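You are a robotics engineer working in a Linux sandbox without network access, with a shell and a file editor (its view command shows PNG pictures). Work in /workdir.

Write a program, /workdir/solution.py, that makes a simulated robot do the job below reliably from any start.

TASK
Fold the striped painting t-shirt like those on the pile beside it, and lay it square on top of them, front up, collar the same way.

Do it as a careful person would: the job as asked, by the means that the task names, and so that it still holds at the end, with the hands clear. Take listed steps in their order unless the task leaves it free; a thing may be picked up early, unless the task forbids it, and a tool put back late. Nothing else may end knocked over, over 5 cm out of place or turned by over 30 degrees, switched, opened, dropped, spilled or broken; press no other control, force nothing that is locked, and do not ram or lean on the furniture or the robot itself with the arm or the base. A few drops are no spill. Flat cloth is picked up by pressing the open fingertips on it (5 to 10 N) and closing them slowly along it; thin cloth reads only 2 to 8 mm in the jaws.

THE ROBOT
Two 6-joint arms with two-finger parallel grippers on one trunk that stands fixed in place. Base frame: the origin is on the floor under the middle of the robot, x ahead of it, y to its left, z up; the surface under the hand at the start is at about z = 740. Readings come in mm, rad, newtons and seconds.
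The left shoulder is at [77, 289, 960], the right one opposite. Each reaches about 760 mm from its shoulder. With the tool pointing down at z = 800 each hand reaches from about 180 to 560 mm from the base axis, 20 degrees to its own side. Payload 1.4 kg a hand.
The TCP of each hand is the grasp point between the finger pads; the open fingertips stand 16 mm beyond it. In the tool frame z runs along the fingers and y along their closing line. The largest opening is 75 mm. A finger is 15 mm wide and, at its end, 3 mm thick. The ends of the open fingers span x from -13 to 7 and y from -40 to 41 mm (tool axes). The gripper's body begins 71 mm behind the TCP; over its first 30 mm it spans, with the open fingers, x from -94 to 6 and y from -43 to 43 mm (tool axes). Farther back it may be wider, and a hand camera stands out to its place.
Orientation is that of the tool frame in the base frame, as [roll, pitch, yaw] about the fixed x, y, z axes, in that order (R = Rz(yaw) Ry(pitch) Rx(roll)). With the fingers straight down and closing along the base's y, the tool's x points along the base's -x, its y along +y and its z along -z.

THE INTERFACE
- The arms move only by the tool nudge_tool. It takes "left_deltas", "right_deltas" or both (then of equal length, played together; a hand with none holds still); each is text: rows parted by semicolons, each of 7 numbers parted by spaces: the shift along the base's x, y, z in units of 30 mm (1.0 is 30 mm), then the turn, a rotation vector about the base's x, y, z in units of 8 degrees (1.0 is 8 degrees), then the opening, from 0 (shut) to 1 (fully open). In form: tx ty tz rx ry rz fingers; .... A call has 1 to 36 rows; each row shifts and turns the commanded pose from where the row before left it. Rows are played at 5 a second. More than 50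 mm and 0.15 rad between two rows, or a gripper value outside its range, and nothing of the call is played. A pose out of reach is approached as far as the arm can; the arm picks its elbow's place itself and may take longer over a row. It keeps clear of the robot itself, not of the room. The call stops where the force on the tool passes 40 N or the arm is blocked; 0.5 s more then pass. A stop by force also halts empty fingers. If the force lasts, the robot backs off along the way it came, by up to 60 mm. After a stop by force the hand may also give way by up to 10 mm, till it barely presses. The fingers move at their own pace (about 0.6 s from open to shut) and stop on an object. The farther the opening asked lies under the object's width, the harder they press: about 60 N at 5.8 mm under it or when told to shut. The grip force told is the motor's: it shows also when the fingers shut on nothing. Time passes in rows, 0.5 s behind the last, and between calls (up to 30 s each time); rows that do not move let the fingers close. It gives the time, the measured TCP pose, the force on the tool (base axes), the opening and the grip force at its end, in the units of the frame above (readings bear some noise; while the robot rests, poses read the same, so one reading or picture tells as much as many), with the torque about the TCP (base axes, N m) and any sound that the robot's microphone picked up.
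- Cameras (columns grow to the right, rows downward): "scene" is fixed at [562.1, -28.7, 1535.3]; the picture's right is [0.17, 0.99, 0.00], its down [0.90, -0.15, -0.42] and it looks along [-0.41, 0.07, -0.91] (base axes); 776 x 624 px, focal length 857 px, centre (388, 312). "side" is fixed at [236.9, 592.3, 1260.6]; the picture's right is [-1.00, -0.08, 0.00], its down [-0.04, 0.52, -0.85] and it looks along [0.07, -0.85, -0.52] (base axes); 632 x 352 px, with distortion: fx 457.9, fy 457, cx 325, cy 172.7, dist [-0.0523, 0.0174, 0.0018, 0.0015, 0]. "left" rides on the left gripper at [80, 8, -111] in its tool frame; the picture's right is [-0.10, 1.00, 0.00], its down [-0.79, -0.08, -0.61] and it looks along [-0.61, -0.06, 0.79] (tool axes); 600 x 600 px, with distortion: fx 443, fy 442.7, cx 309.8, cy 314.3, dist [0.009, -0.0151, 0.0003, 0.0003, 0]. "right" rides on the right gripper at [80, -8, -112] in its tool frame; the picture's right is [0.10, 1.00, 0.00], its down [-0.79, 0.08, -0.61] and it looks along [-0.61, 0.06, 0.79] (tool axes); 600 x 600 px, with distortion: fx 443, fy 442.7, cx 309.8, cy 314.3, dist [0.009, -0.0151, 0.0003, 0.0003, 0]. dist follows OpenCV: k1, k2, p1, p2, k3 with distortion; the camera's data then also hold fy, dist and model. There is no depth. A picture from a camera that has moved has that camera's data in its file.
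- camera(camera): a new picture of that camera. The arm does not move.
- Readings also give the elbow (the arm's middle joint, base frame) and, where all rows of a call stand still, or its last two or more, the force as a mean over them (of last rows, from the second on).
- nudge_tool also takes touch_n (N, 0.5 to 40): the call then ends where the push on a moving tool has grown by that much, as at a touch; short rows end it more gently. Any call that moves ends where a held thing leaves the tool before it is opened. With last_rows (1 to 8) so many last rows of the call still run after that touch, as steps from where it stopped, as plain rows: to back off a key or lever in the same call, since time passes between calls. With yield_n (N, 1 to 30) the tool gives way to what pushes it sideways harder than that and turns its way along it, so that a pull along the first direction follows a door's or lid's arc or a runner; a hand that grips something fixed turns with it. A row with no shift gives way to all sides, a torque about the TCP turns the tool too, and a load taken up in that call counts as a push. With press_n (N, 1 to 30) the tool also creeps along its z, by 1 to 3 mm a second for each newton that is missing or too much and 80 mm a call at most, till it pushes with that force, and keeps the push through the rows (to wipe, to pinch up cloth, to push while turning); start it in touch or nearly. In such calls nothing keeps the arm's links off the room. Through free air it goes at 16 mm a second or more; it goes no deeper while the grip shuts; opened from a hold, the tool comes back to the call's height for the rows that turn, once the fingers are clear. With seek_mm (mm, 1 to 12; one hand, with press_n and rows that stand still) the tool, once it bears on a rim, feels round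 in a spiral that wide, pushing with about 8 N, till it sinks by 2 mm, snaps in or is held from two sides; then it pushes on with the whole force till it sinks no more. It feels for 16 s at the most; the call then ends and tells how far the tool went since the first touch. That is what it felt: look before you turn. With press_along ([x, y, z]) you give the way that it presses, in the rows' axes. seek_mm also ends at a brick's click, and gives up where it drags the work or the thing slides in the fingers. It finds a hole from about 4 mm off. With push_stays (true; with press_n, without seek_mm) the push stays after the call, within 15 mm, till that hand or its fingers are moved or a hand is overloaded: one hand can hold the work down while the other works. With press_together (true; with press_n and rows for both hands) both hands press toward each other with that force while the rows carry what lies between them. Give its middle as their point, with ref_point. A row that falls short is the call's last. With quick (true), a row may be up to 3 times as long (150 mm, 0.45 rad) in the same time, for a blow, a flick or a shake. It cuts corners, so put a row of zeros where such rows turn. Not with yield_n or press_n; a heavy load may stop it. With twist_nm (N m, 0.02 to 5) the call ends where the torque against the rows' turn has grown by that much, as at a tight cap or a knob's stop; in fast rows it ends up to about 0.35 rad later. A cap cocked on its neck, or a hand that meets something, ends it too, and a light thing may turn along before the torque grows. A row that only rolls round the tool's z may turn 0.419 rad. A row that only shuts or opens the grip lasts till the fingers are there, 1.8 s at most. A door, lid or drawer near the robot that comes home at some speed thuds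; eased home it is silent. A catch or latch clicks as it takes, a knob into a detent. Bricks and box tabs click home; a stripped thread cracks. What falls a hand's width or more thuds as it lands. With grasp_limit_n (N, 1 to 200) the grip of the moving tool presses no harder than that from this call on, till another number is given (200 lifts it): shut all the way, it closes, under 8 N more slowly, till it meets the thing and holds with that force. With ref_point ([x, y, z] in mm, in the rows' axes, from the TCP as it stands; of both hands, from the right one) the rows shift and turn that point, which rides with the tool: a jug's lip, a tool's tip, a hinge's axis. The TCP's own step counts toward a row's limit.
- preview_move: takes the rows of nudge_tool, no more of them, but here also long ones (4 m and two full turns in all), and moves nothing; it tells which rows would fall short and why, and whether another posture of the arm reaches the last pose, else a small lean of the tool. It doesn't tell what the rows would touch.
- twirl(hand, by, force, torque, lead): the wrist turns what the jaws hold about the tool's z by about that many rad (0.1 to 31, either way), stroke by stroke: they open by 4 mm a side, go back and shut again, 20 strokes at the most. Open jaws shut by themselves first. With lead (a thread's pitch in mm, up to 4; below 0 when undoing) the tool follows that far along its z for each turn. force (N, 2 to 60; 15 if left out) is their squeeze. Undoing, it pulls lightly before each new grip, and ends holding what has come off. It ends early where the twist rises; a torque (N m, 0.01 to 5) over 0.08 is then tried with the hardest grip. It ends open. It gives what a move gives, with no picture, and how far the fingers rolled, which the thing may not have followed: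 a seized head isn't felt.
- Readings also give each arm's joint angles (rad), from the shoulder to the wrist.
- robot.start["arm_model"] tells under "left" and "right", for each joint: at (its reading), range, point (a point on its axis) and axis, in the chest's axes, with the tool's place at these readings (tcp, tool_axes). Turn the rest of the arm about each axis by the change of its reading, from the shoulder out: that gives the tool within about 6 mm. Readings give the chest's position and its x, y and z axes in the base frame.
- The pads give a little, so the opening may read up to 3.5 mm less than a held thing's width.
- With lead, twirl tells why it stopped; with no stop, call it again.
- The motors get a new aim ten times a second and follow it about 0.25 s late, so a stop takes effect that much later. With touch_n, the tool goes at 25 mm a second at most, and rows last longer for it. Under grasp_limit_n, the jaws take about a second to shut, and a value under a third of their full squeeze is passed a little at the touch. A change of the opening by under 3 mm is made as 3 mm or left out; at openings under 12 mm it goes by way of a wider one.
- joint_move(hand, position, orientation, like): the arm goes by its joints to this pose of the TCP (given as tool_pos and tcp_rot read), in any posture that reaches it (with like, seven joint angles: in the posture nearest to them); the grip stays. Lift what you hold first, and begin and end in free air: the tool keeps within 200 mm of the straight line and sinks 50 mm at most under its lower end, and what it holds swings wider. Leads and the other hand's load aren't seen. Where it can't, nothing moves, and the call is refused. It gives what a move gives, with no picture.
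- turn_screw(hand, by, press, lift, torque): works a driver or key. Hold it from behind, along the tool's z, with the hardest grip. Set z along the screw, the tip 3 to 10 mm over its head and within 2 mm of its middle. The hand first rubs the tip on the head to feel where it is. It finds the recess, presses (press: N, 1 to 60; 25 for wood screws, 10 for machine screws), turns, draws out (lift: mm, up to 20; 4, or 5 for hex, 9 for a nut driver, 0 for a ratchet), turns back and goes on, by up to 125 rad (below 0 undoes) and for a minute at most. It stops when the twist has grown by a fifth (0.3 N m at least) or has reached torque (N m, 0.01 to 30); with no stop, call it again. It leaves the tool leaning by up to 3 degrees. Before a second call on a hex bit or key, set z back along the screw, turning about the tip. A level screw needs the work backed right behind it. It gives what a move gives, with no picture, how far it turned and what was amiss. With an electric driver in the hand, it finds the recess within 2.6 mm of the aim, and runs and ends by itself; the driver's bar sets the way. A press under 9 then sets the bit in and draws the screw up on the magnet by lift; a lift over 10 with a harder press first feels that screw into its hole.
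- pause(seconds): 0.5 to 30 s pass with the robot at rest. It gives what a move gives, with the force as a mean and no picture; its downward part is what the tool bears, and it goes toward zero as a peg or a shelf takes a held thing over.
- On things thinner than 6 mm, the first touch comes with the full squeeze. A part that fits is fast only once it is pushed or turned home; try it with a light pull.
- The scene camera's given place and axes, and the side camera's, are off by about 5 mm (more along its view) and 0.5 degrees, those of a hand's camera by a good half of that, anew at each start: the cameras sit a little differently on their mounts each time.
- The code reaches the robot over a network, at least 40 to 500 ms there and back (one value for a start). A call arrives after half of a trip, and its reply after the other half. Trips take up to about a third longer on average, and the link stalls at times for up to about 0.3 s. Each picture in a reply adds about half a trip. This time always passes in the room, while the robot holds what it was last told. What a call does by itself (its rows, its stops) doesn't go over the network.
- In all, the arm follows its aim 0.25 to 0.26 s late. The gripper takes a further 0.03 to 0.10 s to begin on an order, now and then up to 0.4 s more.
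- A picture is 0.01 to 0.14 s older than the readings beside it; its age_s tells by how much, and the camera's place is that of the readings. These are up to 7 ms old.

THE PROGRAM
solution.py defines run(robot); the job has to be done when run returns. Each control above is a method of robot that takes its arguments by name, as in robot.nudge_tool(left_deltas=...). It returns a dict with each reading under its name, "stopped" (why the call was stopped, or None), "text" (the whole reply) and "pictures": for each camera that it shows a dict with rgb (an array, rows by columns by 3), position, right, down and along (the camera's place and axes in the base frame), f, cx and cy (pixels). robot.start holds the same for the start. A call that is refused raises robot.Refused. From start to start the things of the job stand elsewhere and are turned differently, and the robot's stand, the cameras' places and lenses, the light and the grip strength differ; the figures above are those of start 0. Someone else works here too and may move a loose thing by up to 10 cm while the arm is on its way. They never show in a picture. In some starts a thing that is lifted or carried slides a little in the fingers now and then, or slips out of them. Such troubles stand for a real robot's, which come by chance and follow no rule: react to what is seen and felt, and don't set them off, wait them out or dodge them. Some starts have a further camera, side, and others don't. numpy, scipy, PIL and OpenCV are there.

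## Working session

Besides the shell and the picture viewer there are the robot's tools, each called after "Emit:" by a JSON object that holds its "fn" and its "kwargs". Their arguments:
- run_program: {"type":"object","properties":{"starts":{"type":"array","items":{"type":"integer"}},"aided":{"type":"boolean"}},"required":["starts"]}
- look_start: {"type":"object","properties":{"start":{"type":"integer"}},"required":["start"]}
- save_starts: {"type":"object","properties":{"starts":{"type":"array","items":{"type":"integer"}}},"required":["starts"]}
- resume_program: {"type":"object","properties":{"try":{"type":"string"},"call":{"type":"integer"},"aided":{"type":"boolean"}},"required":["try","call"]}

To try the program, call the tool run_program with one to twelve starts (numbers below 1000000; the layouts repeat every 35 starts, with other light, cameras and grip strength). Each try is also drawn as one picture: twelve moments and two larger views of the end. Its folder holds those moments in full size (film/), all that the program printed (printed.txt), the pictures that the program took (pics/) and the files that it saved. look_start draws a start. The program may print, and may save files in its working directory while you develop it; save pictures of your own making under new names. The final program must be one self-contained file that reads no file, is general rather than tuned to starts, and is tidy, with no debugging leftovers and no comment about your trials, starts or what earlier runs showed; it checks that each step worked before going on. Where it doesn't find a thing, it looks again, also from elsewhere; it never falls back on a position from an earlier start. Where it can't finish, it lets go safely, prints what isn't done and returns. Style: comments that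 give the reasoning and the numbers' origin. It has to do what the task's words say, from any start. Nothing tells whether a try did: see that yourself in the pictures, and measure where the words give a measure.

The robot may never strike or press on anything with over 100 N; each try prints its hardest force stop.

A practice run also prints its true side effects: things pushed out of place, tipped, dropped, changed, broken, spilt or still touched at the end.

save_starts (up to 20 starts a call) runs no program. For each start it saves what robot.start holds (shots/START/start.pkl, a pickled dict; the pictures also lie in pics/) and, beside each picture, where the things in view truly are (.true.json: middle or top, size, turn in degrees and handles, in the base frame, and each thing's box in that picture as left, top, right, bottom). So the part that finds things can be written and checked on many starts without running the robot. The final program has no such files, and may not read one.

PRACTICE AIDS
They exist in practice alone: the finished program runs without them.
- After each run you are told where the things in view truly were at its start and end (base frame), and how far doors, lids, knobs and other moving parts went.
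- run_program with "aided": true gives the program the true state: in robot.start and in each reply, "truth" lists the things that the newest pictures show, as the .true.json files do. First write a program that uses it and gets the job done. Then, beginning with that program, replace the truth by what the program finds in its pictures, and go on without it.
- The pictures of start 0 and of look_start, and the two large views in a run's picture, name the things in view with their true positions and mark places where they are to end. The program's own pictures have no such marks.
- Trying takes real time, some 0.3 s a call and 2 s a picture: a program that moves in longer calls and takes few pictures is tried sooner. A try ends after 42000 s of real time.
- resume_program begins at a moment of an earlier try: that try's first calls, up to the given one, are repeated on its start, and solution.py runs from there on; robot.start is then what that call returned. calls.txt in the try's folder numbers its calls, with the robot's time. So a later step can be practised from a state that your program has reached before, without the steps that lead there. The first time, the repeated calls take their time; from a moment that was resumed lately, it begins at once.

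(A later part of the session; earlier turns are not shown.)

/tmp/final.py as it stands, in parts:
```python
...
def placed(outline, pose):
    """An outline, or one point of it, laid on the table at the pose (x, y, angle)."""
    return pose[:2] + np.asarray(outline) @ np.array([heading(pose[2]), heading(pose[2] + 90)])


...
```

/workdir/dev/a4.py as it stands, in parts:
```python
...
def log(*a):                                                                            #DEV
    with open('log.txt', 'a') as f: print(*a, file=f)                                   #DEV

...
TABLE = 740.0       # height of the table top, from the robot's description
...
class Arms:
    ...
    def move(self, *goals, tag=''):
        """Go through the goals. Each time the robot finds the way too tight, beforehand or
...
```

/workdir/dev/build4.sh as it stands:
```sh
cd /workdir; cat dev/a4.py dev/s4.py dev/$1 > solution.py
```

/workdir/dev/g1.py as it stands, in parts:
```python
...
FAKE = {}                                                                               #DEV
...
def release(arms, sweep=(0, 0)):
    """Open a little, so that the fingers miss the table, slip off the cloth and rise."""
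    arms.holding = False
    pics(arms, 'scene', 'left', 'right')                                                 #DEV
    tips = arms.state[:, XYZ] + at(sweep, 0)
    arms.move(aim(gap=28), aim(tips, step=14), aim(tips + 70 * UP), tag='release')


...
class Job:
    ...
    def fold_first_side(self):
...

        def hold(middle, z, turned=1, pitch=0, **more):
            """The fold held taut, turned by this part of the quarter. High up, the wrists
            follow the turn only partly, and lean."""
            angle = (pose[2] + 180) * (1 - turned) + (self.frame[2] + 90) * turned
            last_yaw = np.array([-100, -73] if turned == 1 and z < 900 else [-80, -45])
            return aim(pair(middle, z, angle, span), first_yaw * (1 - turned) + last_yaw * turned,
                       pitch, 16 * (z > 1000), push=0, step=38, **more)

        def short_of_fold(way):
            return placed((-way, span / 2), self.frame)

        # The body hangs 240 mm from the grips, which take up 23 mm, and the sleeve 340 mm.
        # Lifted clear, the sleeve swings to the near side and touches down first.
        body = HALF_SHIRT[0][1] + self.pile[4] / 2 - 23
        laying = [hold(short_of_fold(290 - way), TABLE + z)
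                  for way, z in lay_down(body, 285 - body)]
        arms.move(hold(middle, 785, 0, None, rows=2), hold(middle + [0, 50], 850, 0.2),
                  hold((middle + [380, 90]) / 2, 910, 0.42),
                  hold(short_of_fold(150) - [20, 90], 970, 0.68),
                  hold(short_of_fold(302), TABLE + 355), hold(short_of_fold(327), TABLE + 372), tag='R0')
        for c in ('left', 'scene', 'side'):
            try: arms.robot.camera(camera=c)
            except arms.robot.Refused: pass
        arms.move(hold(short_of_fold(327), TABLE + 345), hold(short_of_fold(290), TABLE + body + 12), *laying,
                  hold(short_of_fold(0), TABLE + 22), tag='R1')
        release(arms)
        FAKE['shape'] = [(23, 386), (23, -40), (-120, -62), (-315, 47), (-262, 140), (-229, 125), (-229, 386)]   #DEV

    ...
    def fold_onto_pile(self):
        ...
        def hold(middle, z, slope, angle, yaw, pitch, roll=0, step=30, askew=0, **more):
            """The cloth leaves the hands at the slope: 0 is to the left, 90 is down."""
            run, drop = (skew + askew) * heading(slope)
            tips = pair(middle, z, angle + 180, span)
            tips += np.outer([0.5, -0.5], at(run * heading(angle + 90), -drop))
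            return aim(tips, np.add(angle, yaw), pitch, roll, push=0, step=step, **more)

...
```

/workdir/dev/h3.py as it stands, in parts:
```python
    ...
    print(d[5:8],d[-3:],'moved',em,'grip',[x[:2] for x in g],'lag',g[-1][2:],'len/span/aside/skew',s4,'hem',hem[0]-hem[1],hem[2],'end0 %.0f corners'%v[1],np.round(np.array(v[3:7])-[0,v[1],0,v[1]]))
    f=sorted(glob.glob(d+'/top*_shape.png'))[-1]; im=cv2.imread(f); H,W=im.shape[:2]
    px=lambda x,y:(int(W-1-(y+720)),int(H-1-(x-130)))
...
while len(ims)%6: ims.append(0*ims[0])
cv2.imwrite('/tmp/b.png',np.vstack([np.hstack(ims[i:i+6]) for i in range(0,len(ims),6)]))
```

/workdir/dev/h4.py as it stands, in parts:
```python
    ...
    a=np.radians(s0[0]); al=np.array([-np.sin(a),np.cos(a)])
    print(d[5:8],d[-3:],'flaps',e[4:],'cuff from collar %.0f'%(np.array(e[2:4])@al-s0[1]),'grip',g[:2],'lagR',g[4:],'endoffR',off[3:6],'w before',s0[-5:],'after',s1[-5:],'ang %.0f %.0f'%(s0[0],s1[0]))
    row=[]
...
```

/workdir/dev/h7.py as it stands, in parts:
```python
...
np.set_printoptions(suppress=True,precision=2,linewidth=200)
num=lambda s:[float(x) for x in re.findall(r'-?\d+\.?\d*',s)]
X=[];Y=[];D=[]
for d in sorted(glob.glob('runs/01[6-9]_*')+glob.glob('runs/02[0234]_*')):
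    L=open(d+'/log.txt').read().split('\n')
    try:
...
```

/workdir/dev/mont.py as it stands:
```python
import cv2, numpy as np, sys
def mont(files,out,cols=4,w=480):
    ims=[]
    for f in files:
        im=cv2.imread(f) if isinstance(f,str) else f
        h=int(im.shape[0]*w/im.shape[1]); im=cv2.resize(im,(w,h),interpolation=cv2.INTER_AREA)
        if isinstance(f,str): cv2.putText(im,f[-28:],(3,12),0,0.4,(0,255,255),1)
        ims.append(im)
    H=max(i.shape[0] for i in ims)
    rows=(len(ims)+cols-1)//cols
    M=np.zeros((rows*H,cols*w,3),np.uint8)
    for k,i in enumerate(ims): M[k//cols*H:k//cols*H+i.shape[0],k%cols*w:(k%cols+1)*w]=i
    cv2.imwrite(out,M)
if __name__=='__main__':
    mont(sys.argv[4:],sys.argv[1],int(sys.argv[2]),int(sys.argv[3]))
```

Emit:
{"fn": "run_program", "kwargs": {"starts": [284,287,281,238,233,302,316,209,163,280]}}

```text
start 284: the program ran to its end; ended at 73 s after 49 calls; force stops 0; side effects: none; picture: runs/025_start284/film.png
truly, at the start (base frame, mm): striped t-shirt middle [473.0, 106.0, 742.0], its own corners (two of the hem, then the upper outer ends) [[222.0, 242.0, 742.0], [265.0, -89.0, 742.0], [619.0, -130.0, 743.0], [555.0, 371.0, 743.0]], the middle of its top edge [674.0, 132.0, 742.0], 100% lying open; folded striped t-shirt middle [330.0, -375.0, 771.0], turned -89.0 degrees; folded striped t-shirt middle [340.0, -371.0, 750.0], turned -91.0 degrees
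truly, at the end (base frame, mm): striped t-shirt middle [477.0, 173.0, 745.0], its own corners (two of the hem, then the upper outer ends) [[423.0, 427.0, 742.0], [549.0, 366.0, 746.0], [405.0, 66.0, 749.0], [295.0, 148.0, 741.0]], the middle of its top edge [455.0, -24.0, 742.0], 72% lying open; brush crock middle [745.0, 590.0, 840.0], turned 77.0 degrees; folded striped t-shirt middle [330.0, -375.0, 771.0], turned -89.0 degrees; folded striped t-shirt middle [340.0, -371.0, 750.0], turned -91.0 degrees

start 287: the program ran to its end; ended at 84 s after 49 calls; force stops 0; side effects: none; picture: runs/025_start287/film.png
truly, at the start (base frame, mm): striped t-shirt middle [446.0, 98.0, 742.0], its own corners (two of the hem, then the upper outer ends) [[186.0, 215.0, 742.0], [252.0, -111.0, 742.0], [609.0, -126.0, 743.0], [508.0, 368.0, 743.0]], the middle of its top edge [645.0, 139.0, 742.0], 100% lying open; folded striped t-shirt middle [330.0, -375.0, 771.0], turned -89.0 degrees; folded striped t-shirt middle [340.0, -371.0, 750.0], turned -91.0 degrees
truly, at the end (base frame, mm): striped t-shirt middle [473.0, 170.0, 745.0], its own corners (two of the hem, then the upper outer ends) [[413.0, 422.0, 742.0], [560.0, 355.0, 757.0], [405.0, 76.0, 751.0], [280.0, 137.0, 741.0]], the middle of its top edge [448.0, -26.0, 742.0], 73% lying open; folded striped t-shirt middle [330.0, -375.0, 771.0], turned -89.0 degrees; folded striped t-shirt middle [340.0, -371.0, 750.0], turned -91.0 degrees

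start 281: the program ran to its end; ended at 57 s after 33 calls; force stops 0; side effects: none; picture: runs/025_start281/film.png
truly, at the start (base frame, mm): striped t-shirt middle [411.0, -8.0, 742.0], its own corners (two of the hem, then the upper outer ends) [[177.0, 155.0, 742.0], [183.0, -178.0, 742.0], [530.0, -258.0, 743.0], [522.0, 246.0, 743.0]], the middle of its top edge [614.0, -4.0, 742.0], 100% lying open; folded striped t-shirt middle [330.0, -425.0, 771.0], turned -89.0 degrees; folded striped t-shirt middle [340.0, -421.0, 750.0], turned -91.0 degrees
truly, at the end (base frame, mm): striped t-shirt middle [479.0, 175.0, 745.0], its own corners (two of the hem, then the upper outer ends) [[417.0, 432.0, 742.0], [552.0, 367.0, 753.0], [414.0, 71.0, 746.0], [259.0, 132.0, 741.0]], the middle of its top edge [460.0, -23.0, 742.0], 75% lying open; brush crock middle [745.0, 540.0, 840.0], turned 77.0 degrees; folded striped t-shirt middle [330.0, -425.0, 771.0], turned -89.0 degrees

start 238: the program ran to its end; ended at 49 s after 33 calls; force stops 0; side effects: none; picture: runs/025_start238/film.png
truly, at the start (base frame, mm): striped t-shirt middle [422.0, 12.0, 742.0], its own corners (two of the hem, then the upper outer ends) [[188.0, 175.0, 742.0], [193.0, -158.0, 742.0], [541.0, -238.0, 743.0], [533.0, 266.0, 743.0]], the middle of its top edge [625.0, 16.0, 742.0], 100% lying open
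truly, at the end (base frame, mm): striped t-shirt middle [480.0, 176.0, 745.0], its own corners (two of the hem, then the upper outer ends) [[422.0, 432.0, 742.0], [561.0, 365.0, 746.0], [411.0, 73.0, 746.0], [284.0, 150.0, 741.0]], the middle of its top edge [456.0, -22.0, 742.0], 74% lying open

start 233: the program ran to its end; ended at 59 s after 33 calls; force stops 0; side effects: none; picture: runs/025_start233/film.png
truly, at the start (base frame, mm): striped t-shirt middle [402.0, 40.0, 742.0], its own corners (two of the hem, then the upper outer ends) [[165.0, 199.0, 742.0], [176.0, -133.0, 742.0], [525.0, -208.0, 743.0], [509.0, 296.0, 743.0]], the middle of its top edge [605.0, 47.0, 742.0], 100% lying open; folded striped t-shirt middle [330.0, -425.0, 771.0], turned -89.0 degrees; folded striped t-shirt middle [340.0, -421.0, 750.0], turned -91.0 degrees
truly, at the end (base frame, mm): striped t-shirt middle [481.0, 173.0, 745.0], its own corners (two of the hem, then the upper outer ends) [[405.0, 422.0, 742.0], [561.0, 366.0, 749.0], [414.0, 78.0, 749.0], [255.0, 112.0, 741.0]], the middle of its top edge [472.0, -29.0, 742.0], 76% lying open; brush crock middle [745.0, 540.0, 840.0], turned 77.0 degrees; folded striped t-shirt middle [330.0, -425.0, 771.0], turned -89.0 degrees; folded striped t-shirt middle [340.0, -421.0, 750.0], turned -91.0 degrees

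start 302: the program ran to its end; ended at 62 s after 33 calls; force stops 0; side effects: none; picture: runs/025_start302/film.png
truly, at the start (base frame, mm): striped t-shirt middle [418.0, 42.0, 742.0], its own corners (two of the hem, then the upper outer ends) [[203.0, 229.0, 742.0], [172.0, -102.0, 742.0], [509.0, -220.0, 743.0], [556.0, 282.0, 743.0]], the middle of its top edge [620.0, 23.0, 742.0], 100% lying open; folded striped t-shirt middle [330.0, -425.0, 771.0], turned -89.0 degrees; folded striped t-shirt middle [340.0, -421.0, 750.0], turned -91.0 degrees
truly, at the end (base frame, mm): striped t-shirt middle [479.0, 171.0, 745.0], its own corners (two of the hem, then the upper outer ends) [[421.0, 428.0, 747.0], [549.0, 367.0, 750.0], [412.0, 58.0, 746.0], [253.0, 129.0, 744.0]], the middle of its top edge [458.0, -30.0, 742.0], 74% lying open; folded striped t-shirt middle [330.0, -425.0, 771.0], turned -89.0 degrees; folded striped t-shirt middle [340.0, -421.0, 750.0], turned -91.0 degrees

start 316: the program ran to its end; ended at 49 s after 33 calls; force stops 0; side effects: none; picture: runs/025_start316/film.png
truly, at the start (base frame, mm): striped t-shirt middle [411.0, -8.0, 742.0], its own corners (two of the hem, then the upper outer ends) [[177.0, 155.0, 742.0], [183.0, -178.0, 742.0], [530.0, -258.0, 743.0], [522.0, 246.0, 743.0]], the middle of its top edge [614.0, -4.0, 742.0], 100% lying open; folded striped t-shirt middle [330.0, -425.0, 771.0], turned -89.0 degrees; folded striped t-shirt middle [340.0, -421.0, 750.0], turned -91.0 degrees
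truly, at the end (base frame, mm): striped t-shirt middle [484.0, 176.0, 744.0], its own corners (two of the hem, then the upper outer ends) [[415.0, 432.0, 742.0], [561.0, 360.0, 750.0], [423.0, 75.0, 750.0], [252.0, 118.0, 741.0]], the middle of its top edge [466.0, -25.0, 742.0], 77% lying open; brush crock middle [745.0, 540.0, 840.0], turned 77.0 degrees; folded striped t-shirt middle [330.0, -425.0, 771.0], turned -89.0 degrees; folded striped t-shirt middle [340.0, -421.0, 750.0], turned -91.0 degrees

start 209: the program ran to its end; ended at 83 s after 49 calls; force stops 0; side effects: none; picture: runs/025_start209/film.png
truly, at the start (base frame, mm): striped t-shirt middle [451.0, 79.0, 742.0], its own corners (two of the hem, then the upper outer ends) [[191.0, 198.0, 742.0], [256.0, -129.0, 742.0], [613.0, -146.0, 743.0], [514.0, 349.0, 743.0]], the middle of its top edge [650.0, 119.0, 742.0], 100% lying open; folded striped t-shirt middle [330.0, -375.0, 771.0], turned -89.0 degrees; folded striped t-shirt middle [340.0, -371.0, 750.0], turned -91.0 degrees
truly, at the end (base frame, mm): striped t-shirt middle [476.0, 175.0, 745.0], its own corners (two of the hem, then the upper outer ends) [[410.0, 429.0, 742.0], [563.0, 360.0, 754.0], [412.0, 78.0, 750.0], [277.0, 135.0, 741.0]], the middle of its top edge [455.0, -23.0, 742.0], 75% lying open; folded striped t-shirt middle [330.0, -375.0, 771.0], turned -89.0 degrees; folded striped t-shirt middle [340.0, -371.0, 750.0], turned -91.0 degrees

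start 163: the program ran to its end; ended at 57 s after 33 calls; force stops 0; side effects: none; picture: runs/025_start163/film.png
truly, at the start (base frame, mm): striped t-shirt middle [402.0, 40.0, 742.0], its own corners (two of the hem, then the upper outer ends) [[165.0, 199.0, 742.0], [176.0, -133.0, 742.0], [525.0, -208.0, 743.0], [509.0, 296.0, 743.0]], the middle of its top edge [605.0, 47.0, 742.0], 100% lying open; folded striped t-shirt middle [330.0, -425.0, 771.0], turned -89.0 degrees; folded striped t-shirt middle [340.0, -421.0, 750.0], turned -91.0 degrees
truly, at the end (base frame, mm): striped t-shirt middle [479.0, 176.0, 745.0], its own corners (two of the hem, then the upper outer ends) [[404.0, 424.0, 742.0], [565.0, 376.0, 752.0], [411.0, 82.0, 748.0], [256.0, 114.0, 741.0]], the middle of its top edge [467.0, -26.0, 742.0], 74% lying open; brush crock middle [745.0, 540.0, 840.0], turned 77.0 degrees; folded striped t-shirt middle [330.0, -425.0, 771.0], turned -89.0 degrees; folded striped t-shirt middle [340.0, -421.0, 750.0], turned -91.0 degrees

start 280: the program ran to its end; ended at 74 s after 49 calls; force stops 0; side effects: none; picture: runs/025_start280/film.png
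truly, at the start (base frame, mm): striped t-shirt middle [445.0, 49.0, 742.0], its own corners (two of the hem, then the upper outer ends) [[195.0, 185.0, 742.0], [236.0, -145.0, 742.0], [590.0, -187.0, 743.0], [528.0, 314.0, 743.0]], the middle of its top edge [646.0, 74.0, 742.0], 100% lying open; folded striped t-shirt middle [330.0, -425.0, 771.0], turned -89.0 degrees; folded striped t-shirt middle [340.0, -421.0, 750.0], turned -91.0 degrees
truly, at the end (base frame, mm): striped t-shirt middle [481.0, 172.0, 745.0], its own corners (two of the hem, then the upper outer ends) [[408.0, 422.0, 742.0], [567.0, 373.0, 746.0], [411.0, 81.0, 749.0], [255.0, 106.0, 742.0]], the middle of its top edge [471.0, -30.0, 742.0], 75% lying open; brush crock middle [745.0, 540.0, 840.0], turned 77.0 degrees; folded striped t-shirt middle [330.0, -425.0, 771.0], turned -89.0 degrees; folded striped t-shirt middle [340.0, -421.0, 750.0], turned -91.0 degrees
```

```bash
cd /workdir; cat > dev/h8.py <<'E'
import glob,re,numpy as np,sys,cv2,os
num=lambda s:[float(x) for x in re.findall(r'-?\d+\.?\d*',s)]
ims=[]; cams=sys.argv[2].split(',') if len(sys.argv)>2 else []
for d in sorted(glob.glob(sys.argv[1])):
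    L=open(d+'/log.txt').read().split('\n')
    i=max(k for k,l in enumerate(L) if l.startswith('    edges'))
    e=num(L[i]); s0=num([l for l in L[:i] if 'SHAPE' in l][-1]); a=np.radians(s0[0]); al=np.array([-np.sin(a),np.cos(a)])
    c=np.array(e[2:4])@al-s0[1]
    print(d[5:8],d[-3:],'flaps',e[4:6],'cuff from collar %.0f'%c,'w',s0[-5:],'ang %.0f'%s0[0], [l.strip()[:60] for l in L if 'leant' in l or 'TROUBLE' in l])
    im=cv2.imread(sorted(glob.glob(d+'/top*_shape.png'))[0]); H,W=im.shape[:2]
    px=lambda x,y:(int(W-1-(y+720)),int(H-1-(x-130)))
    p=px(600,250); col=[im[p[1]:p[1]+370,p[0]:p[0]+310]]
    for cam in cams:
        sc=sorted(glob.glob(d+'/pics/*_scene.png'))[1]; n=int(os.path.basename(sc)[:3])
        f=[g for k in (n-1,n,n+1) for g in glob.glob(d+'/pics/%03d_%s.png'%(k,cam))]
        col.append(cv2.resize(cv2.imread(f[0]),(310,310 if cam=='left' else 250),interpolation=cv2.INTER_AREA) if f else np.zeros((310 if cam=='left' else 250,310,3),np.uint8))
    t=np.vstack(col); cv2.putText(t,d[-3:]+' %.0f'%c,(4,14),0,0.5,(0,255,255),1); ims.append(t)
n=5 if len(ims)==10 else 6
while len(ims)%n: ims.append(0*ims[0])
cv2.imwrite('/tmp/b.png',np.vstack([np.hstack(ims[i:i+n]) for i in range(0,len(ims),n)]))
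E
python3 dev/h8.py 'runs/025_*' left
```

```text
025 163 flaps [68.2, 147.4] cuff from collar 115 w [259.6, 322.2, 246.4, 247.1, 245.1] ang -12 []
025 209 flaps [67.6, 142.2] cuff from collar 134 w [248.4, 325.3, 251.5, 251.8, 248.6] ang -13 []
025 233 flaps [68.0, 147.8] cuff from collar 116 w [260.3, 319.0, 247.7, 249.0, 243.8] ang -12 []
025 238 flaps [61.5, 142.2] cuff from collar 144 w [248.8, 324.0, 233.9, 246.9, 240.6] ang -14 []
025 280 flaps [67.0, 144.8] cuff from collar 105 w [258.6, 316.6, 231.0, 248.8, 245.3] ang -12 []
025 281 flaps [58.0, 151.3] cuff from collar 134 w [253.7, 333.5, 243.9, 245.0, 232.3] ang -12 []
025 284 flaps [59.5, 136.9] cuff from collar 151 w [237.5, 318.4, 230.4, 243.7, 235.8] ang -12 []
025 287 flaps [68.2, 137.3] cuff from collar 135 w [248.0, 320.7, 237.7, 254.0, 250.0] ang -15 []
025 302 flaps [54.3, 146.1] cuff from collar 139 w [230.4, 326.6, 232.8, 238.9, 232.3] ang -12 []
025 316 flaps [64.3, 154.2] cuff from collar 115 w [257.1, 328.3, 251.1, 250.0, 239.7] ang -13 []
```

View /tmp/b.png

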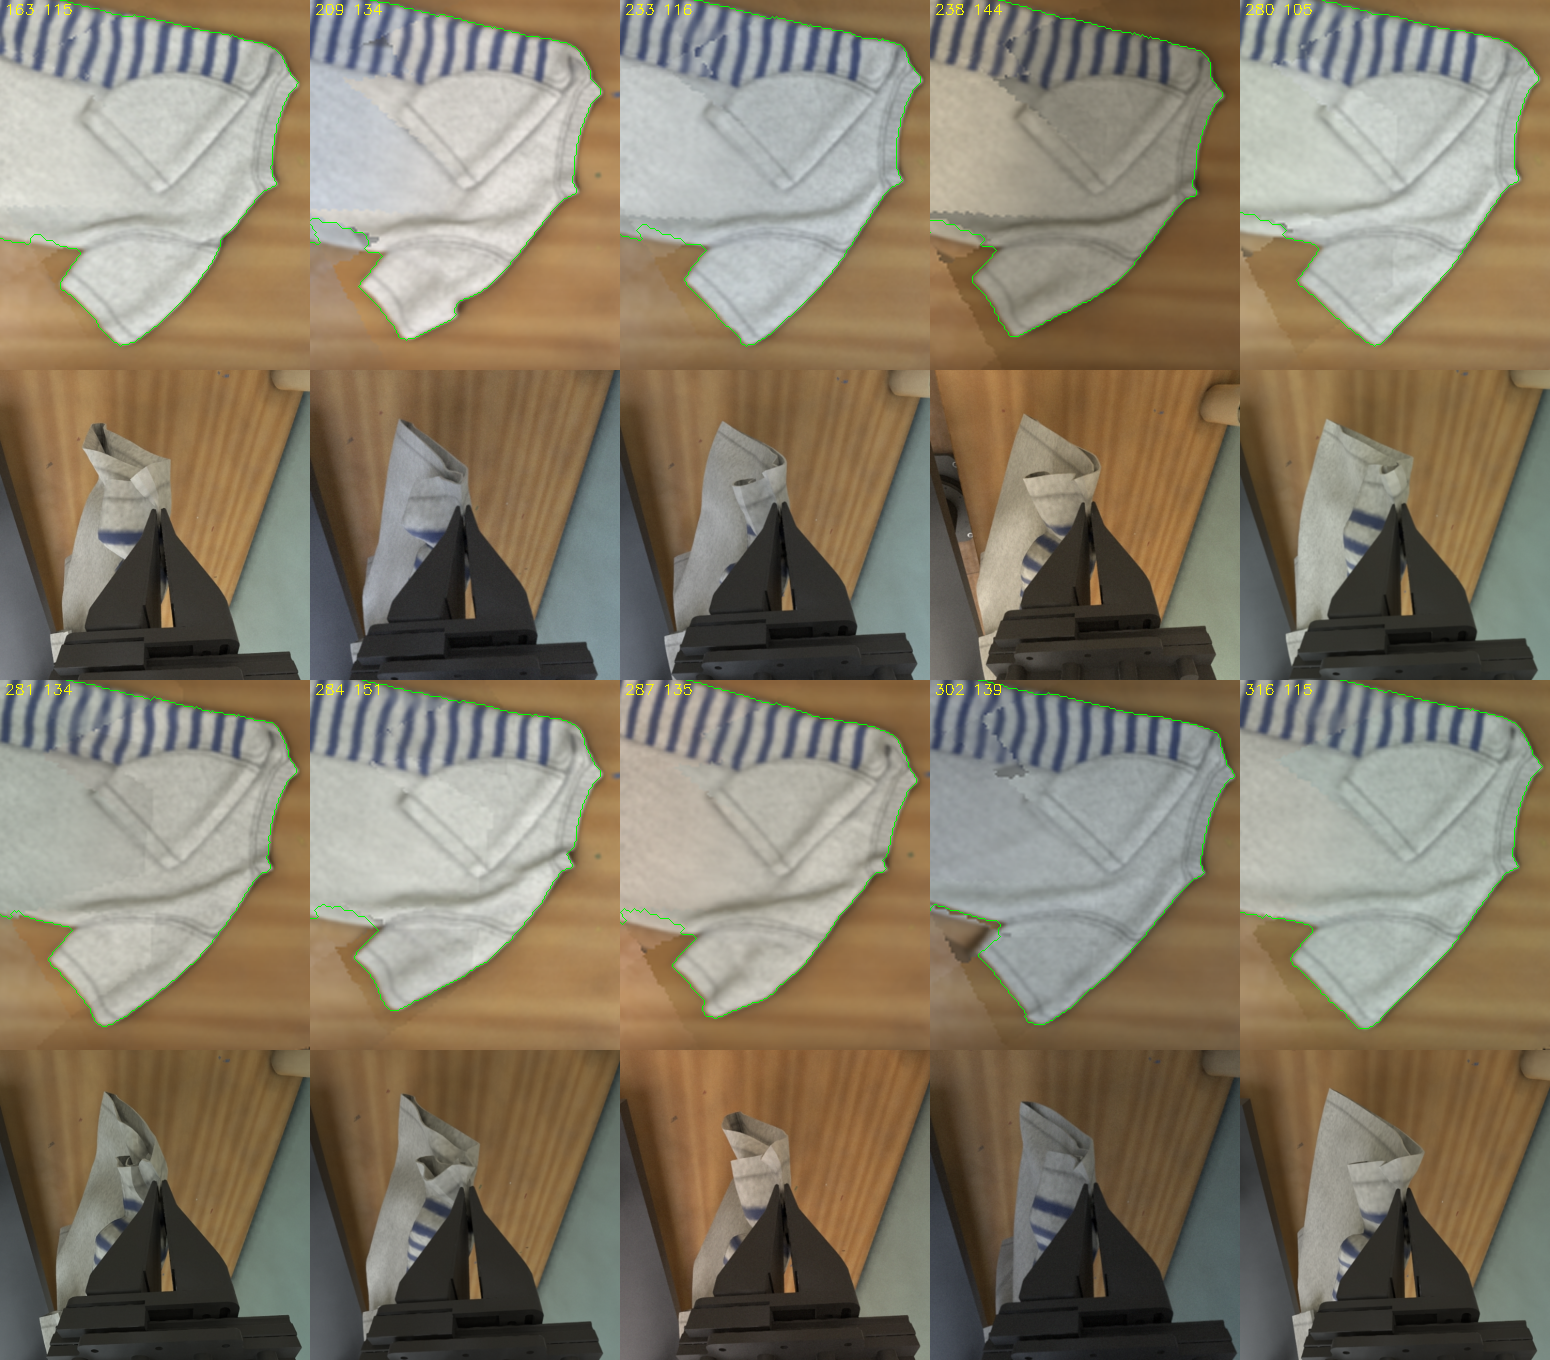

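```bash
cd /workdir; for d in runs/025_*; do echo $d $(ls $d/pics | grep -E "(scene|side).png" | tr '\n' ' '); done; python3 dev/mont.py /tmp/b.png 3 632 $(for d in runs/025_*; do ls $d/pics/*_side.png 2>/dev/null | sed -n 2p; done) $(for s in 284 287 233 316 238 280; do ls runs/025_start$s/pics/*_scene.png | sed -n 2p; done)
```

```text
runs/025_start163 000_scene.png 000_side.png 030_scene.png 031_side.png
runs/025_start209 000_scene.png 000_side.png 050_scene.png 051_side.png
runs/025_start233 000_scene.png 000_side.png 030_scene.png 031_side.png
runs/025_start238 000_scene.png 000_side.png 029_scene.png 030_side.png
runs/025_start280 000_scene.png 000_side.png 048_scene.png 049_side.png
runs/025_start281 000_scene.png 000_side.png 030_scene.png 031_side.png
runs/025_start284 000_scene.png 000_side.png 048_scene.png 049_side.png
runs/025_start287 000_scene.png 000_side.png 049_scene.png 050_side.png
runs/025_start302 000_scene.png 000_side.png 030_scene.png 031_side.png
runs/025_start316 000_scene.png 000_side.png 029_scene.png 030_side.png
```

View /tmp/b.png

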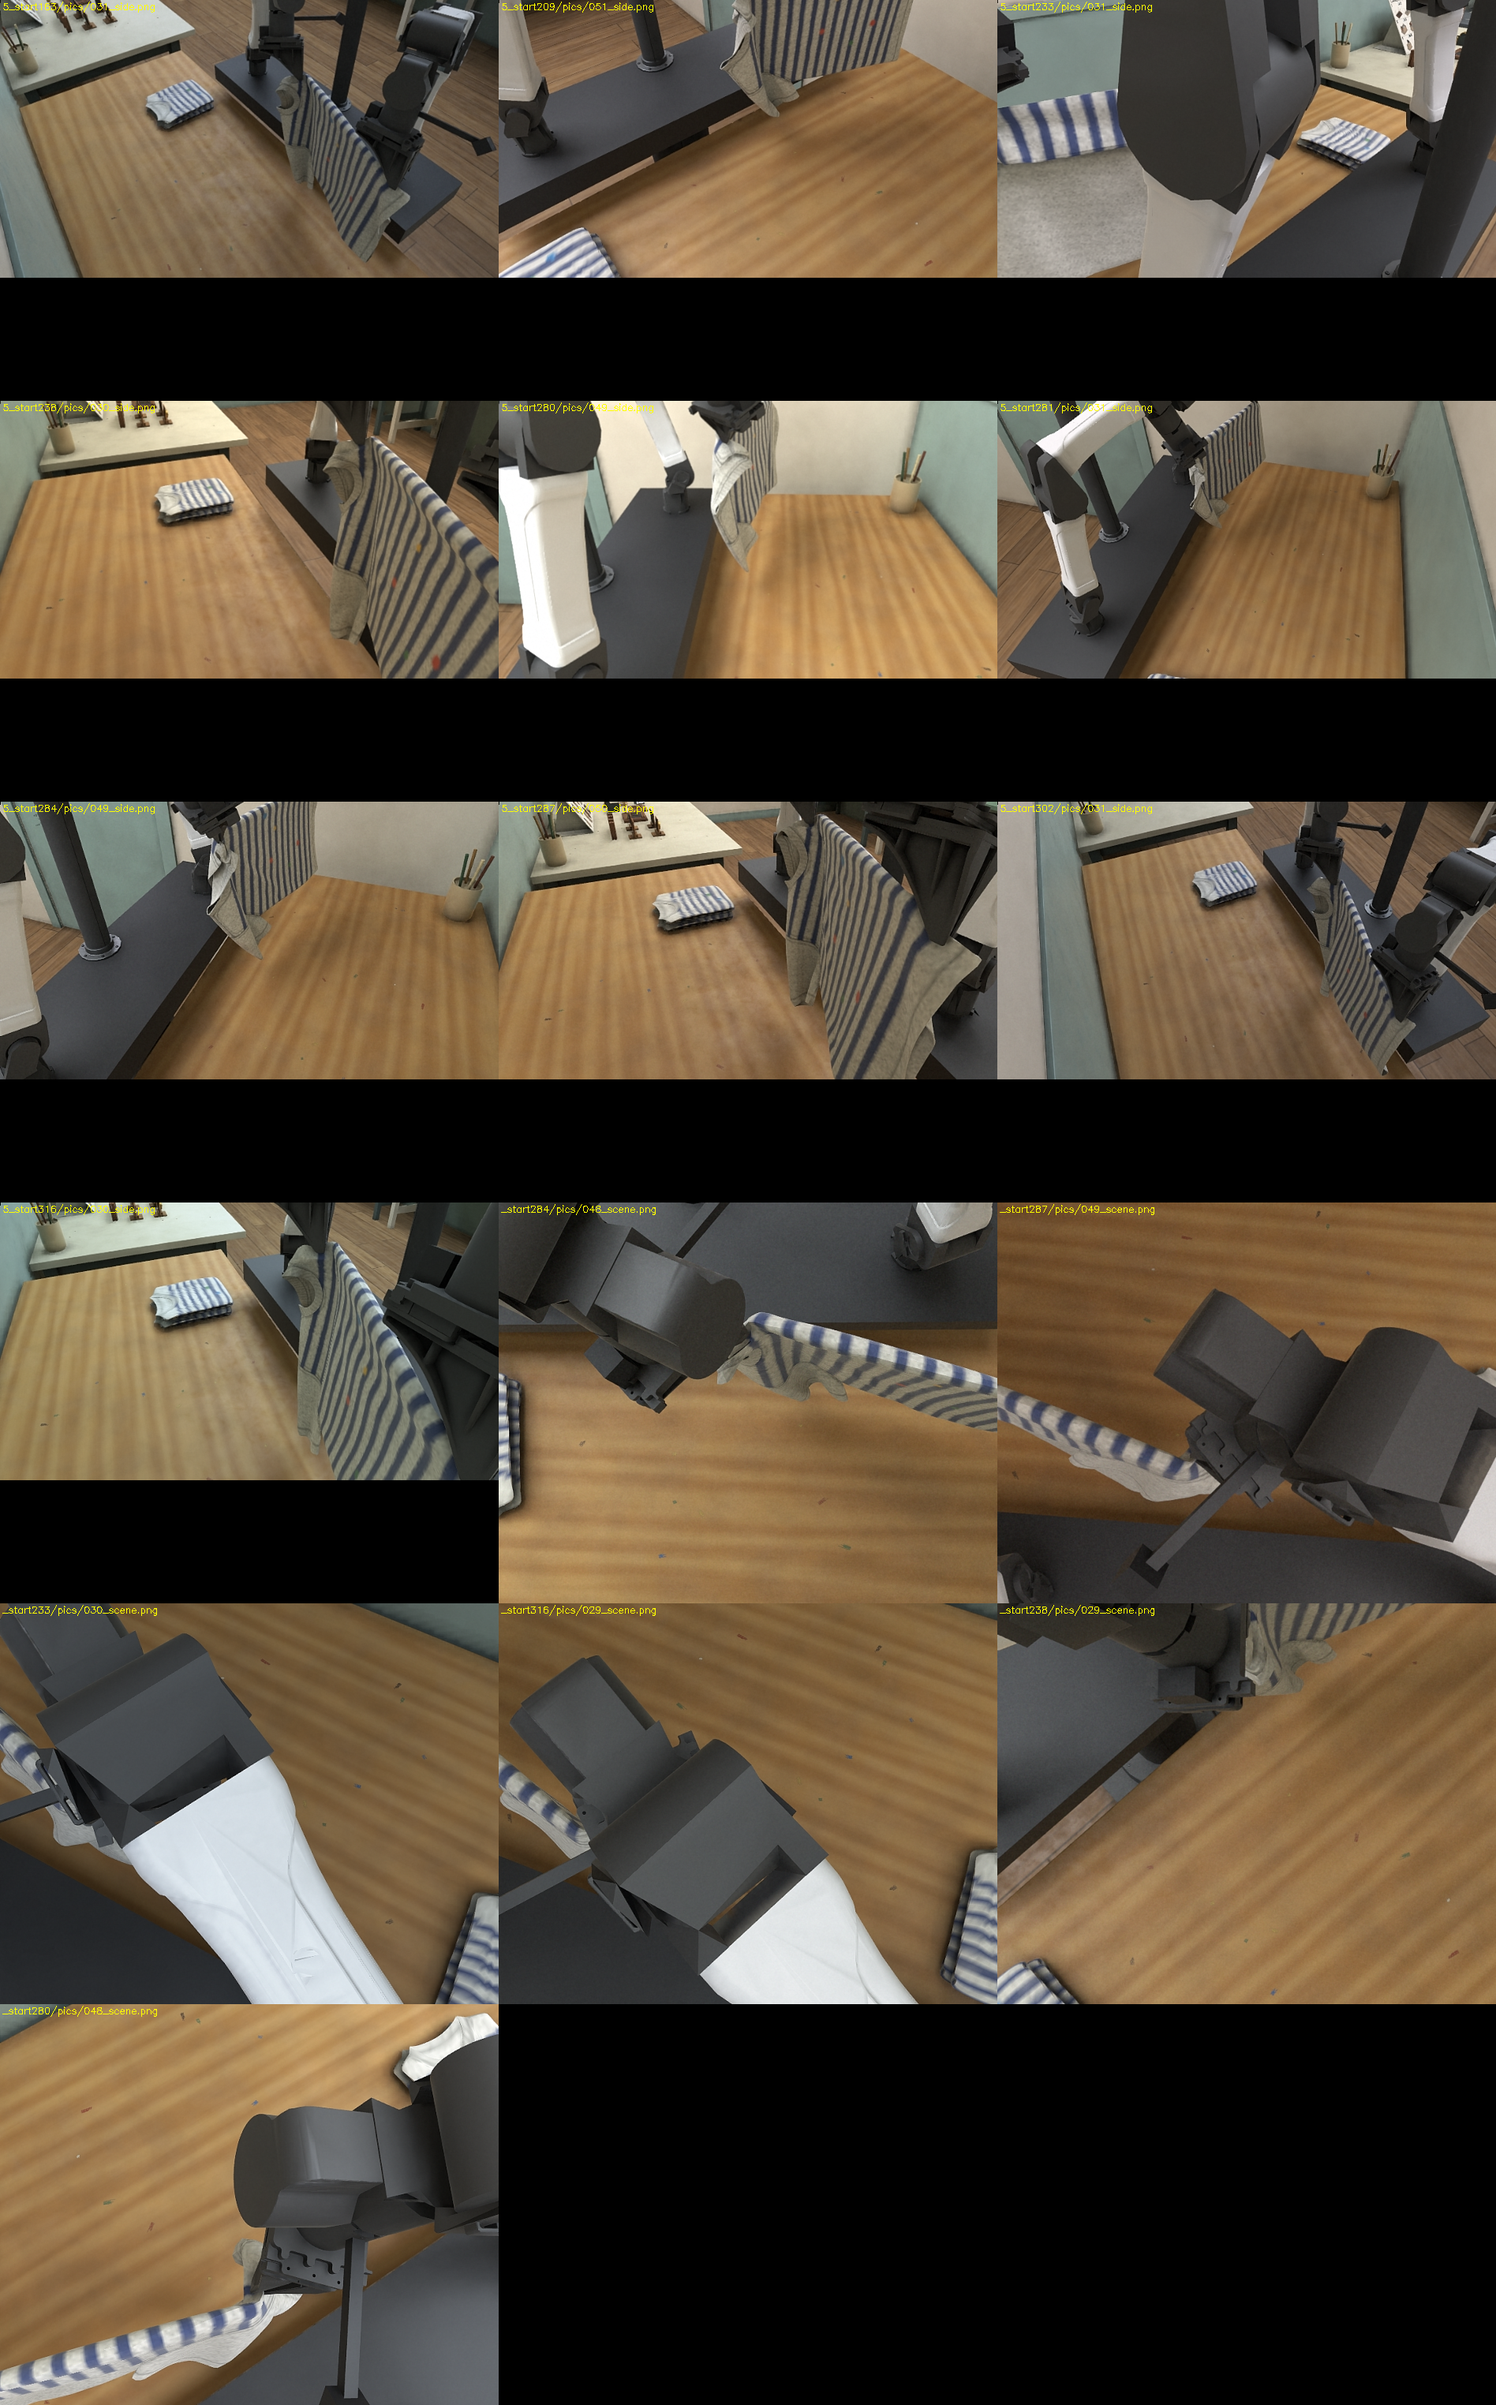

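```bash
cd /workdir; python3 - <<'E'
s=open('/workdir/dev/g1.py').read()
old=s[s.index("        arms.move(hold(middle, 785, 0, None, rows=2)"):s.index("        release(arms)\n        FAKE['shape'] = [(23, 386), (23, -40), (-120")]
new='''        arms.move(hold(middle, 785, 0, None, rows=2), hold(middle + [0, 50], 850, 0.2),
                  hold((middle + [380, 90]) / 2, 910, 0.42),
                  hold(short_of_fold(150) - [20, 90], 970, 0.68),
                  hold(short_of_fold(300, 70), TABLE + 345), hold(short_of_fold(320, 70), TABLE + 355), tag='R0')
        arms.move(hold(short_of_fold(320, 70), TABLE + 325), hold(short_of_fold(288, 0), TABLE + body + 15, step=25), *laying,
                  hold(short_of_fold(0), TABLE + 22), tag='R1')
'''
s=s.replace(old,new)
s=s.replace('''        def short_of_fold(way):
            return placed((-way, span / 2), self.frame)''','''        def short_of_fold(way, right=0):
            return placed((-way, span / 2 - right), self.frame)''')
s=s.replace("def hold(middle, z, turned=1, pitch=0, **more):","def hold(middle, z, turned=1, pitch=0, step=38, **more):").replace("push=0, step=38, **more)","push=0, step=step, **more)")
s=s.replace("else [-80, -45])","else [-80, -52])")
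open('/workdir/dev/g2.py','w').write(s)
E
bash dev/build4.sh g2.py; python3 dev/dry3.py 2,22,5 '^(\.\.|!!) (R0|R1)|FAILED|TROUBLE' 2>/dev/null | cut -c1-170
```

```text
2 time 46 cpu 2.3
.. R0 slack/stand/table/gap [ 6. 42. 70. 30.] spare 0 of 22 end [ 293.  352. 1095.  -80.    0.   22.  212.    4. 1095.  -52.   -2.   19.]
.. R1 slack/stand/table/gap [  7. 161.  88. 145.] spare 0 of 20 end [ 620.  348.  762. -103.   -4.    7.  540.    0.  762.  -77.   -5.    8.]
22 time 46 cpu 2.3
.. R0 slack/stand/table/gap [ 7. 37. 66. 32.] spare 0 of 23 end [ 293.  352. 1095.  -80.    0.   22.  212.    4. 1095.  -52.   -1.   20.]
.. R1 slack/stand/table/gap [  7. 161.  88. 145.] spare 0 of 20 end [ 620.  348.  762. -103.   -4.    7.  540.    0.  762.  -77.   -5.    8.]
5 time 71 cpu 3.6
.. R0 slack/stand/table/gap [ 4. 27. 71. 14.] spare 0 of 25 end [ 293.  352. 1095.  -80.    0.   22.  212.    4. 1095.  -52.   -1.   20.]
.. R1 slack/stand/table/gap [  7. 161.  88. 145.] spare 0 of 20 end [ 620.  348.  762. -103.   -4.    7.  540.    0.  762.  -77.   -5.    8.]
```

Emit:
{"fn": "run_program", "kwargs": {"starts": [284,287,281,238,302,209,233,280], "aided": true}}

```text
start 284: the program ran to its end; ended at 71 s after 46 calls; force stops 0; side effects: none; picture: runs/026_start284/film.png
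truly, at the start (base frame, mm): striped t-shirt middle [473.0, 106.0, 742.0], its own corners (two of the hem, then the upper outer ends) [[222.0, 242.0, 742.0], [265.0, -89.0, 742.0], [619.0, -130.0, 743.0], [555.0, 371.0, 743.0]], the middle of its top edge [674.0, 132.0, 742.0], 100% lying open; folded striped t-shirt middle [330.0, -375.0, 771.0], turned -89.0 degrees; folded striped t-shirt middle [340.0, -371.0, 750.0], turned -91.0 degrees
truly, at the end (base frame, mm): striped t-shirt middle [478.0, 174.0, 746.0], its own corners (two of the hem, then the upper outer ends) [[411.0, 424.0, 742.0], [561.0, 361.0, 766.0], [411.0, 78.0, 755.0], [297.0, 138.0, 741.0]], the middle of its top edge [454.0, -22.0, 742.0], 72% lying open; brush crock middle [745.0, 590.0, 840.0], turned 77.0 degrees; folded striped t-shirt middle [330.0, -375.0, 771.0], turned -89.0 degrees; folded striped t-shirt middle [340.0, -371.0, 750.0], turned -91.0 degrees

start 287: the program ran to its end; ended at 83 s after 46 calls; force stops 0; side effects: none; picture: runs/026_start287/film.png
truly, at the start (base frame, mm): striped t-shirt middle [446.0, 98.0, 742.0], its own corners (two of the hem, then the upper outer ends) [[186.0, 215.0, 742.0], [252.0, -111.0, 742.0], [609.0, -126.0, 743.0], [508.0, 368.0, 743.0]], the middle of its top edge [645.0, 139.0, 742.0], 100% lying open; folded striped t-shirt middle [330.0, -375.0, 771.0], turned -89.0 degrees; folded striped t-shirt middle [340.0, -371.0, 750.0], turned -91.0 degrees
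truly, at the end (base frame, mm): striped t-shirt middle [476.0, 173.0, 746.0], its own corners (two of the hem, then the upper outer ends) [[406.0, 426.0, 742.0], [568.0, 370.0, 755.0], [410.0, 80.0, 754.0], [289.0, 79.0, 741.0]], the middle of its top edge [452.0, -21.0, 742.0], 70% lying open; folded striped t-shirt middle [330.0, -375.0, 771.0], turned -89.0 degrees; folded striped t-shirt middle [340.0, -371.0, 750.0], turned -91.0 degrees

start 281: the program ran to its end; ended at 56 s after 30 calls; force stops 0; side effects: none; picture: runs/026_start281/film.png
truly, at the start (base frame, mm): striped t-shirt middle [411.0, -8.0, 742.0], its own corners (two of the hem, then the upper outer ends) [[177.0, 155.0, 742.0], [183.0, -178.0, 742.0], [530.0, -258.0, 743.0], [522.0, 246.0, 743.0]], the middle of its top edge [614.0, -4.0, 742.0], 100% lying open; folded striped t-shirt middle [330.0, -425.0, 771.0], turned -89.0 degrees; folded striped t-shirt middle [340.0, -421.0, 750.0], turned -91.0 degrees
truly, at the end (base frame, mm): striped t-shirt middle [483.0, 176.0, 745.0], its own corners (two of the hem, then the upper outer ends) [[416.0, 432.0, 742.0], [569.0, 375.0, 746.0], [419.0, 77.0, 748.0], [286.0, 86.0, 741.0]], the middle of its top edge [461.0, -23.0, 742.0], 72% lying open; brush crock middle [745.0, 540.0, 840.0], turned 77.0 degrees; folded striped t-shirt middle [330.0, -425.0, 771.0], turned -89.0 degrees

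start 238: the program ran to its end; ended at 54 s after 30 calls; force stops 0; side effects: none; picture: runs/026_start238/film.png
truly, at the start (base frame, mm): striped t-shirt middle [422.0, 12.0, 742.0], its own corners (two of the hem, then the upper outer ends) [[188.0, 175.0, 742.0], [193.0, -158.0, 742.0], [541.0, -238.0, 743.0], [533.0, 266.0, 743.0]], the middle of its top edge [625.0, 16.0, 742.0], 100% lying open
truly, at the end (base frame, mm): striped t-shirt middle [481.0, 175.0, 745.0], its own corners (two of the hem, then the upper outer ends) [[416.0, 432.0, 742.0], [564.0, 344.0, 748.0], [415.0, 78.0, 749.0], [274.0, 96.0, 742.0]], the middle of its top edge [460.0, -24.0, 742.0], 73% lying open

start 302: the program ran to its end; ended at 60 s after 30 calls; force stops 0; side effects: none; picture: runs/026_start302/film.png
truly, at the start (base frame, mm): striped t-shirt middle [418.0, 42.0, 742.0], its own corners (two of the hem, then the upper outer ends) [[203.0, 229.0, 742.0], [172.0, -102.0, 742.0], [509.0, -220.0, 743.0], [556.0, 282.0, 743.0]], the middle of its top edge [620.0, 23.0, 742.0], 100% lying open; folded striped t-shirt middle [330.0, -425.0, 771.0], turned -89.0 degrees; folded striped t-shirt middle [340.0, -421.0, 750.0], turned -91.0 degrees
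truly, at the end (base frame, mm): striped t-shirt middle [475.0, 171.0, 745.0], its own corners (two of the hem, then the upper outer ends) [[417.0, 429.0, 742.0], [551.0, 369.0, 746.0], [409.0, 52.0, 747.0], [267.0, 116.0, 741.0]], the middle of its top edge [451.0, -29.0, 742.0], 74% lying open; folded striped t-shirt middle [330.0, -425.0, 771.0], turned -89.0 degrees; folded striped t-shirt middle [340.0, -421.0, 750.0], turned -91.0 degrees

start 209: the program ran to its end; ended at 82 s after 46 calls; force stops 0; side effects: none; picture: runs/026_start209/film.png
truly, at the start (base frame, mm): striped t-shirt middle [451.0, 79.0, 742.0], its own corners (two of the hem, then the upper outer ends) [[191.0, 198.0, 742.0], [256.0, -129.0, 742.0], [613.0, -146.0, 743.0], [514.0, 349.0, 743.0]], the middle of its top edge [650.0, 119.0, 742.0], 100% lying open; folded striped t-shirt middle [330.0, -375.0, 771.0], turned -89.0 degrees; folded striped t-shirt middle [340.0, -371.0, 750.0], turned -91.0 degrees
truly, at the end (base frame, mm): striped t-shirt middle [482.0, 170.0, 745.0], its own corners (two of the hem, then the upper outer ends) [[406.0, 422.0, 742.0], [566.0, 362.0, 754.0], [414.0, 78.0, 749.0], [265.0, 93.0, 751.0]], the middle of its top edge [473.0, -32.0, 742.0], 74% lying open; folded striped t-shirt middle [330.0, -375.0, 771.0], turned -89.0 degrees; folded striped t-shirt middle [340.0, -371.0, 750.0], turned -91.0 degrees

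start 233: the program ran to its end; ended at 55 s after 30 calls; force stops 0; side effects: none; picture: runs/026_start233/film.png
truly, at the start (base frame, mm): striped t-shirt middle [402.0, 40.0, 742.0], its own corners (two of the hem, then the upper outer ends) [[165.0, 199.0, 742.0], [176.0, -133.0, 742.0], [525.0, -208.0, 743.0], [509.0, 296.0, 743.0]], the middle of its top edge [605.0, 47.0, 742.0], 100% lying open; folded striped t-shirt middle [330.0, -425.0, 771.0], turned -89.0 degrees; folded striped t-shirt middle [340.0, -421.0, 750.0], turned -91.0 degrees
truly, at the end (base frame, mm): striped t-shirt middle [481.0, 174.0, 745.0], its own corners (two of the hem, then the upper outer ends) [[404.0, 420.0, 742.0], [557.0, 366.0, 751.0], [415.0, 80.0, 748.0], [263.0, 109.0, 742.0]], the middle of its top edge [472.0, -27.0, 742.0], 75% lying open; brush crock middle [745.0, 540.0, 840.0], turned 77.0 degrees; folded striped t-shirt middle [330.0, -425.0, 771.0], turned -89.0 degrees; folded striped t-shirt middle [340.0, -421.0, 750.0], turned -91.0 degrees

start 280: the program ran to its end; ended at 75 s after 46 calls; force stops 0; side effects: none; picture: runs/026_start280/film.png
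truly, at the start (base frame, mm): striped t-shirt middle [445.0, 49.0, 742.0], its own corners (two of the hem, then the upper outer ends) [[195.0, 185.0, 742.0], [236.0, -145.0, 742.0], [590.0, -187.0, 743.0], [528.0, 314.0, 743.0]], the middle of its top edge [646.0, 74.0, 742.0], 100% lying open; folded striped t-shirt middle [330.0, -425.0, 771.0], turned -89.0 degrees; folded striped t-shirt middle [340.0, -421.0, 750.0], turned -91.0 degrees
truly, at the end (base frame, mm): striped t-shirt middle [478.0, 164.0, 745.0], its own corners (two of the hem, then the upper outer ends) [[407.0, 417.0, 742.0], [567.0, 365.0, 747.0], [406.0, 76.0, 748.0], [254.0, 105.0, 742.0]], the middle of its top edge [466.0, -36.0, 742.0], 75% lying open; brush crock middle [745.0, 540.0, 840.0], turned 77.0 degrees; folded striped t-shirt middle [330.0, -425.0, 771.0], turned -89.0 degrees; folded striped t-shirt middle [340.0, -421.0, 750.0], turned -91.0 degrees
```

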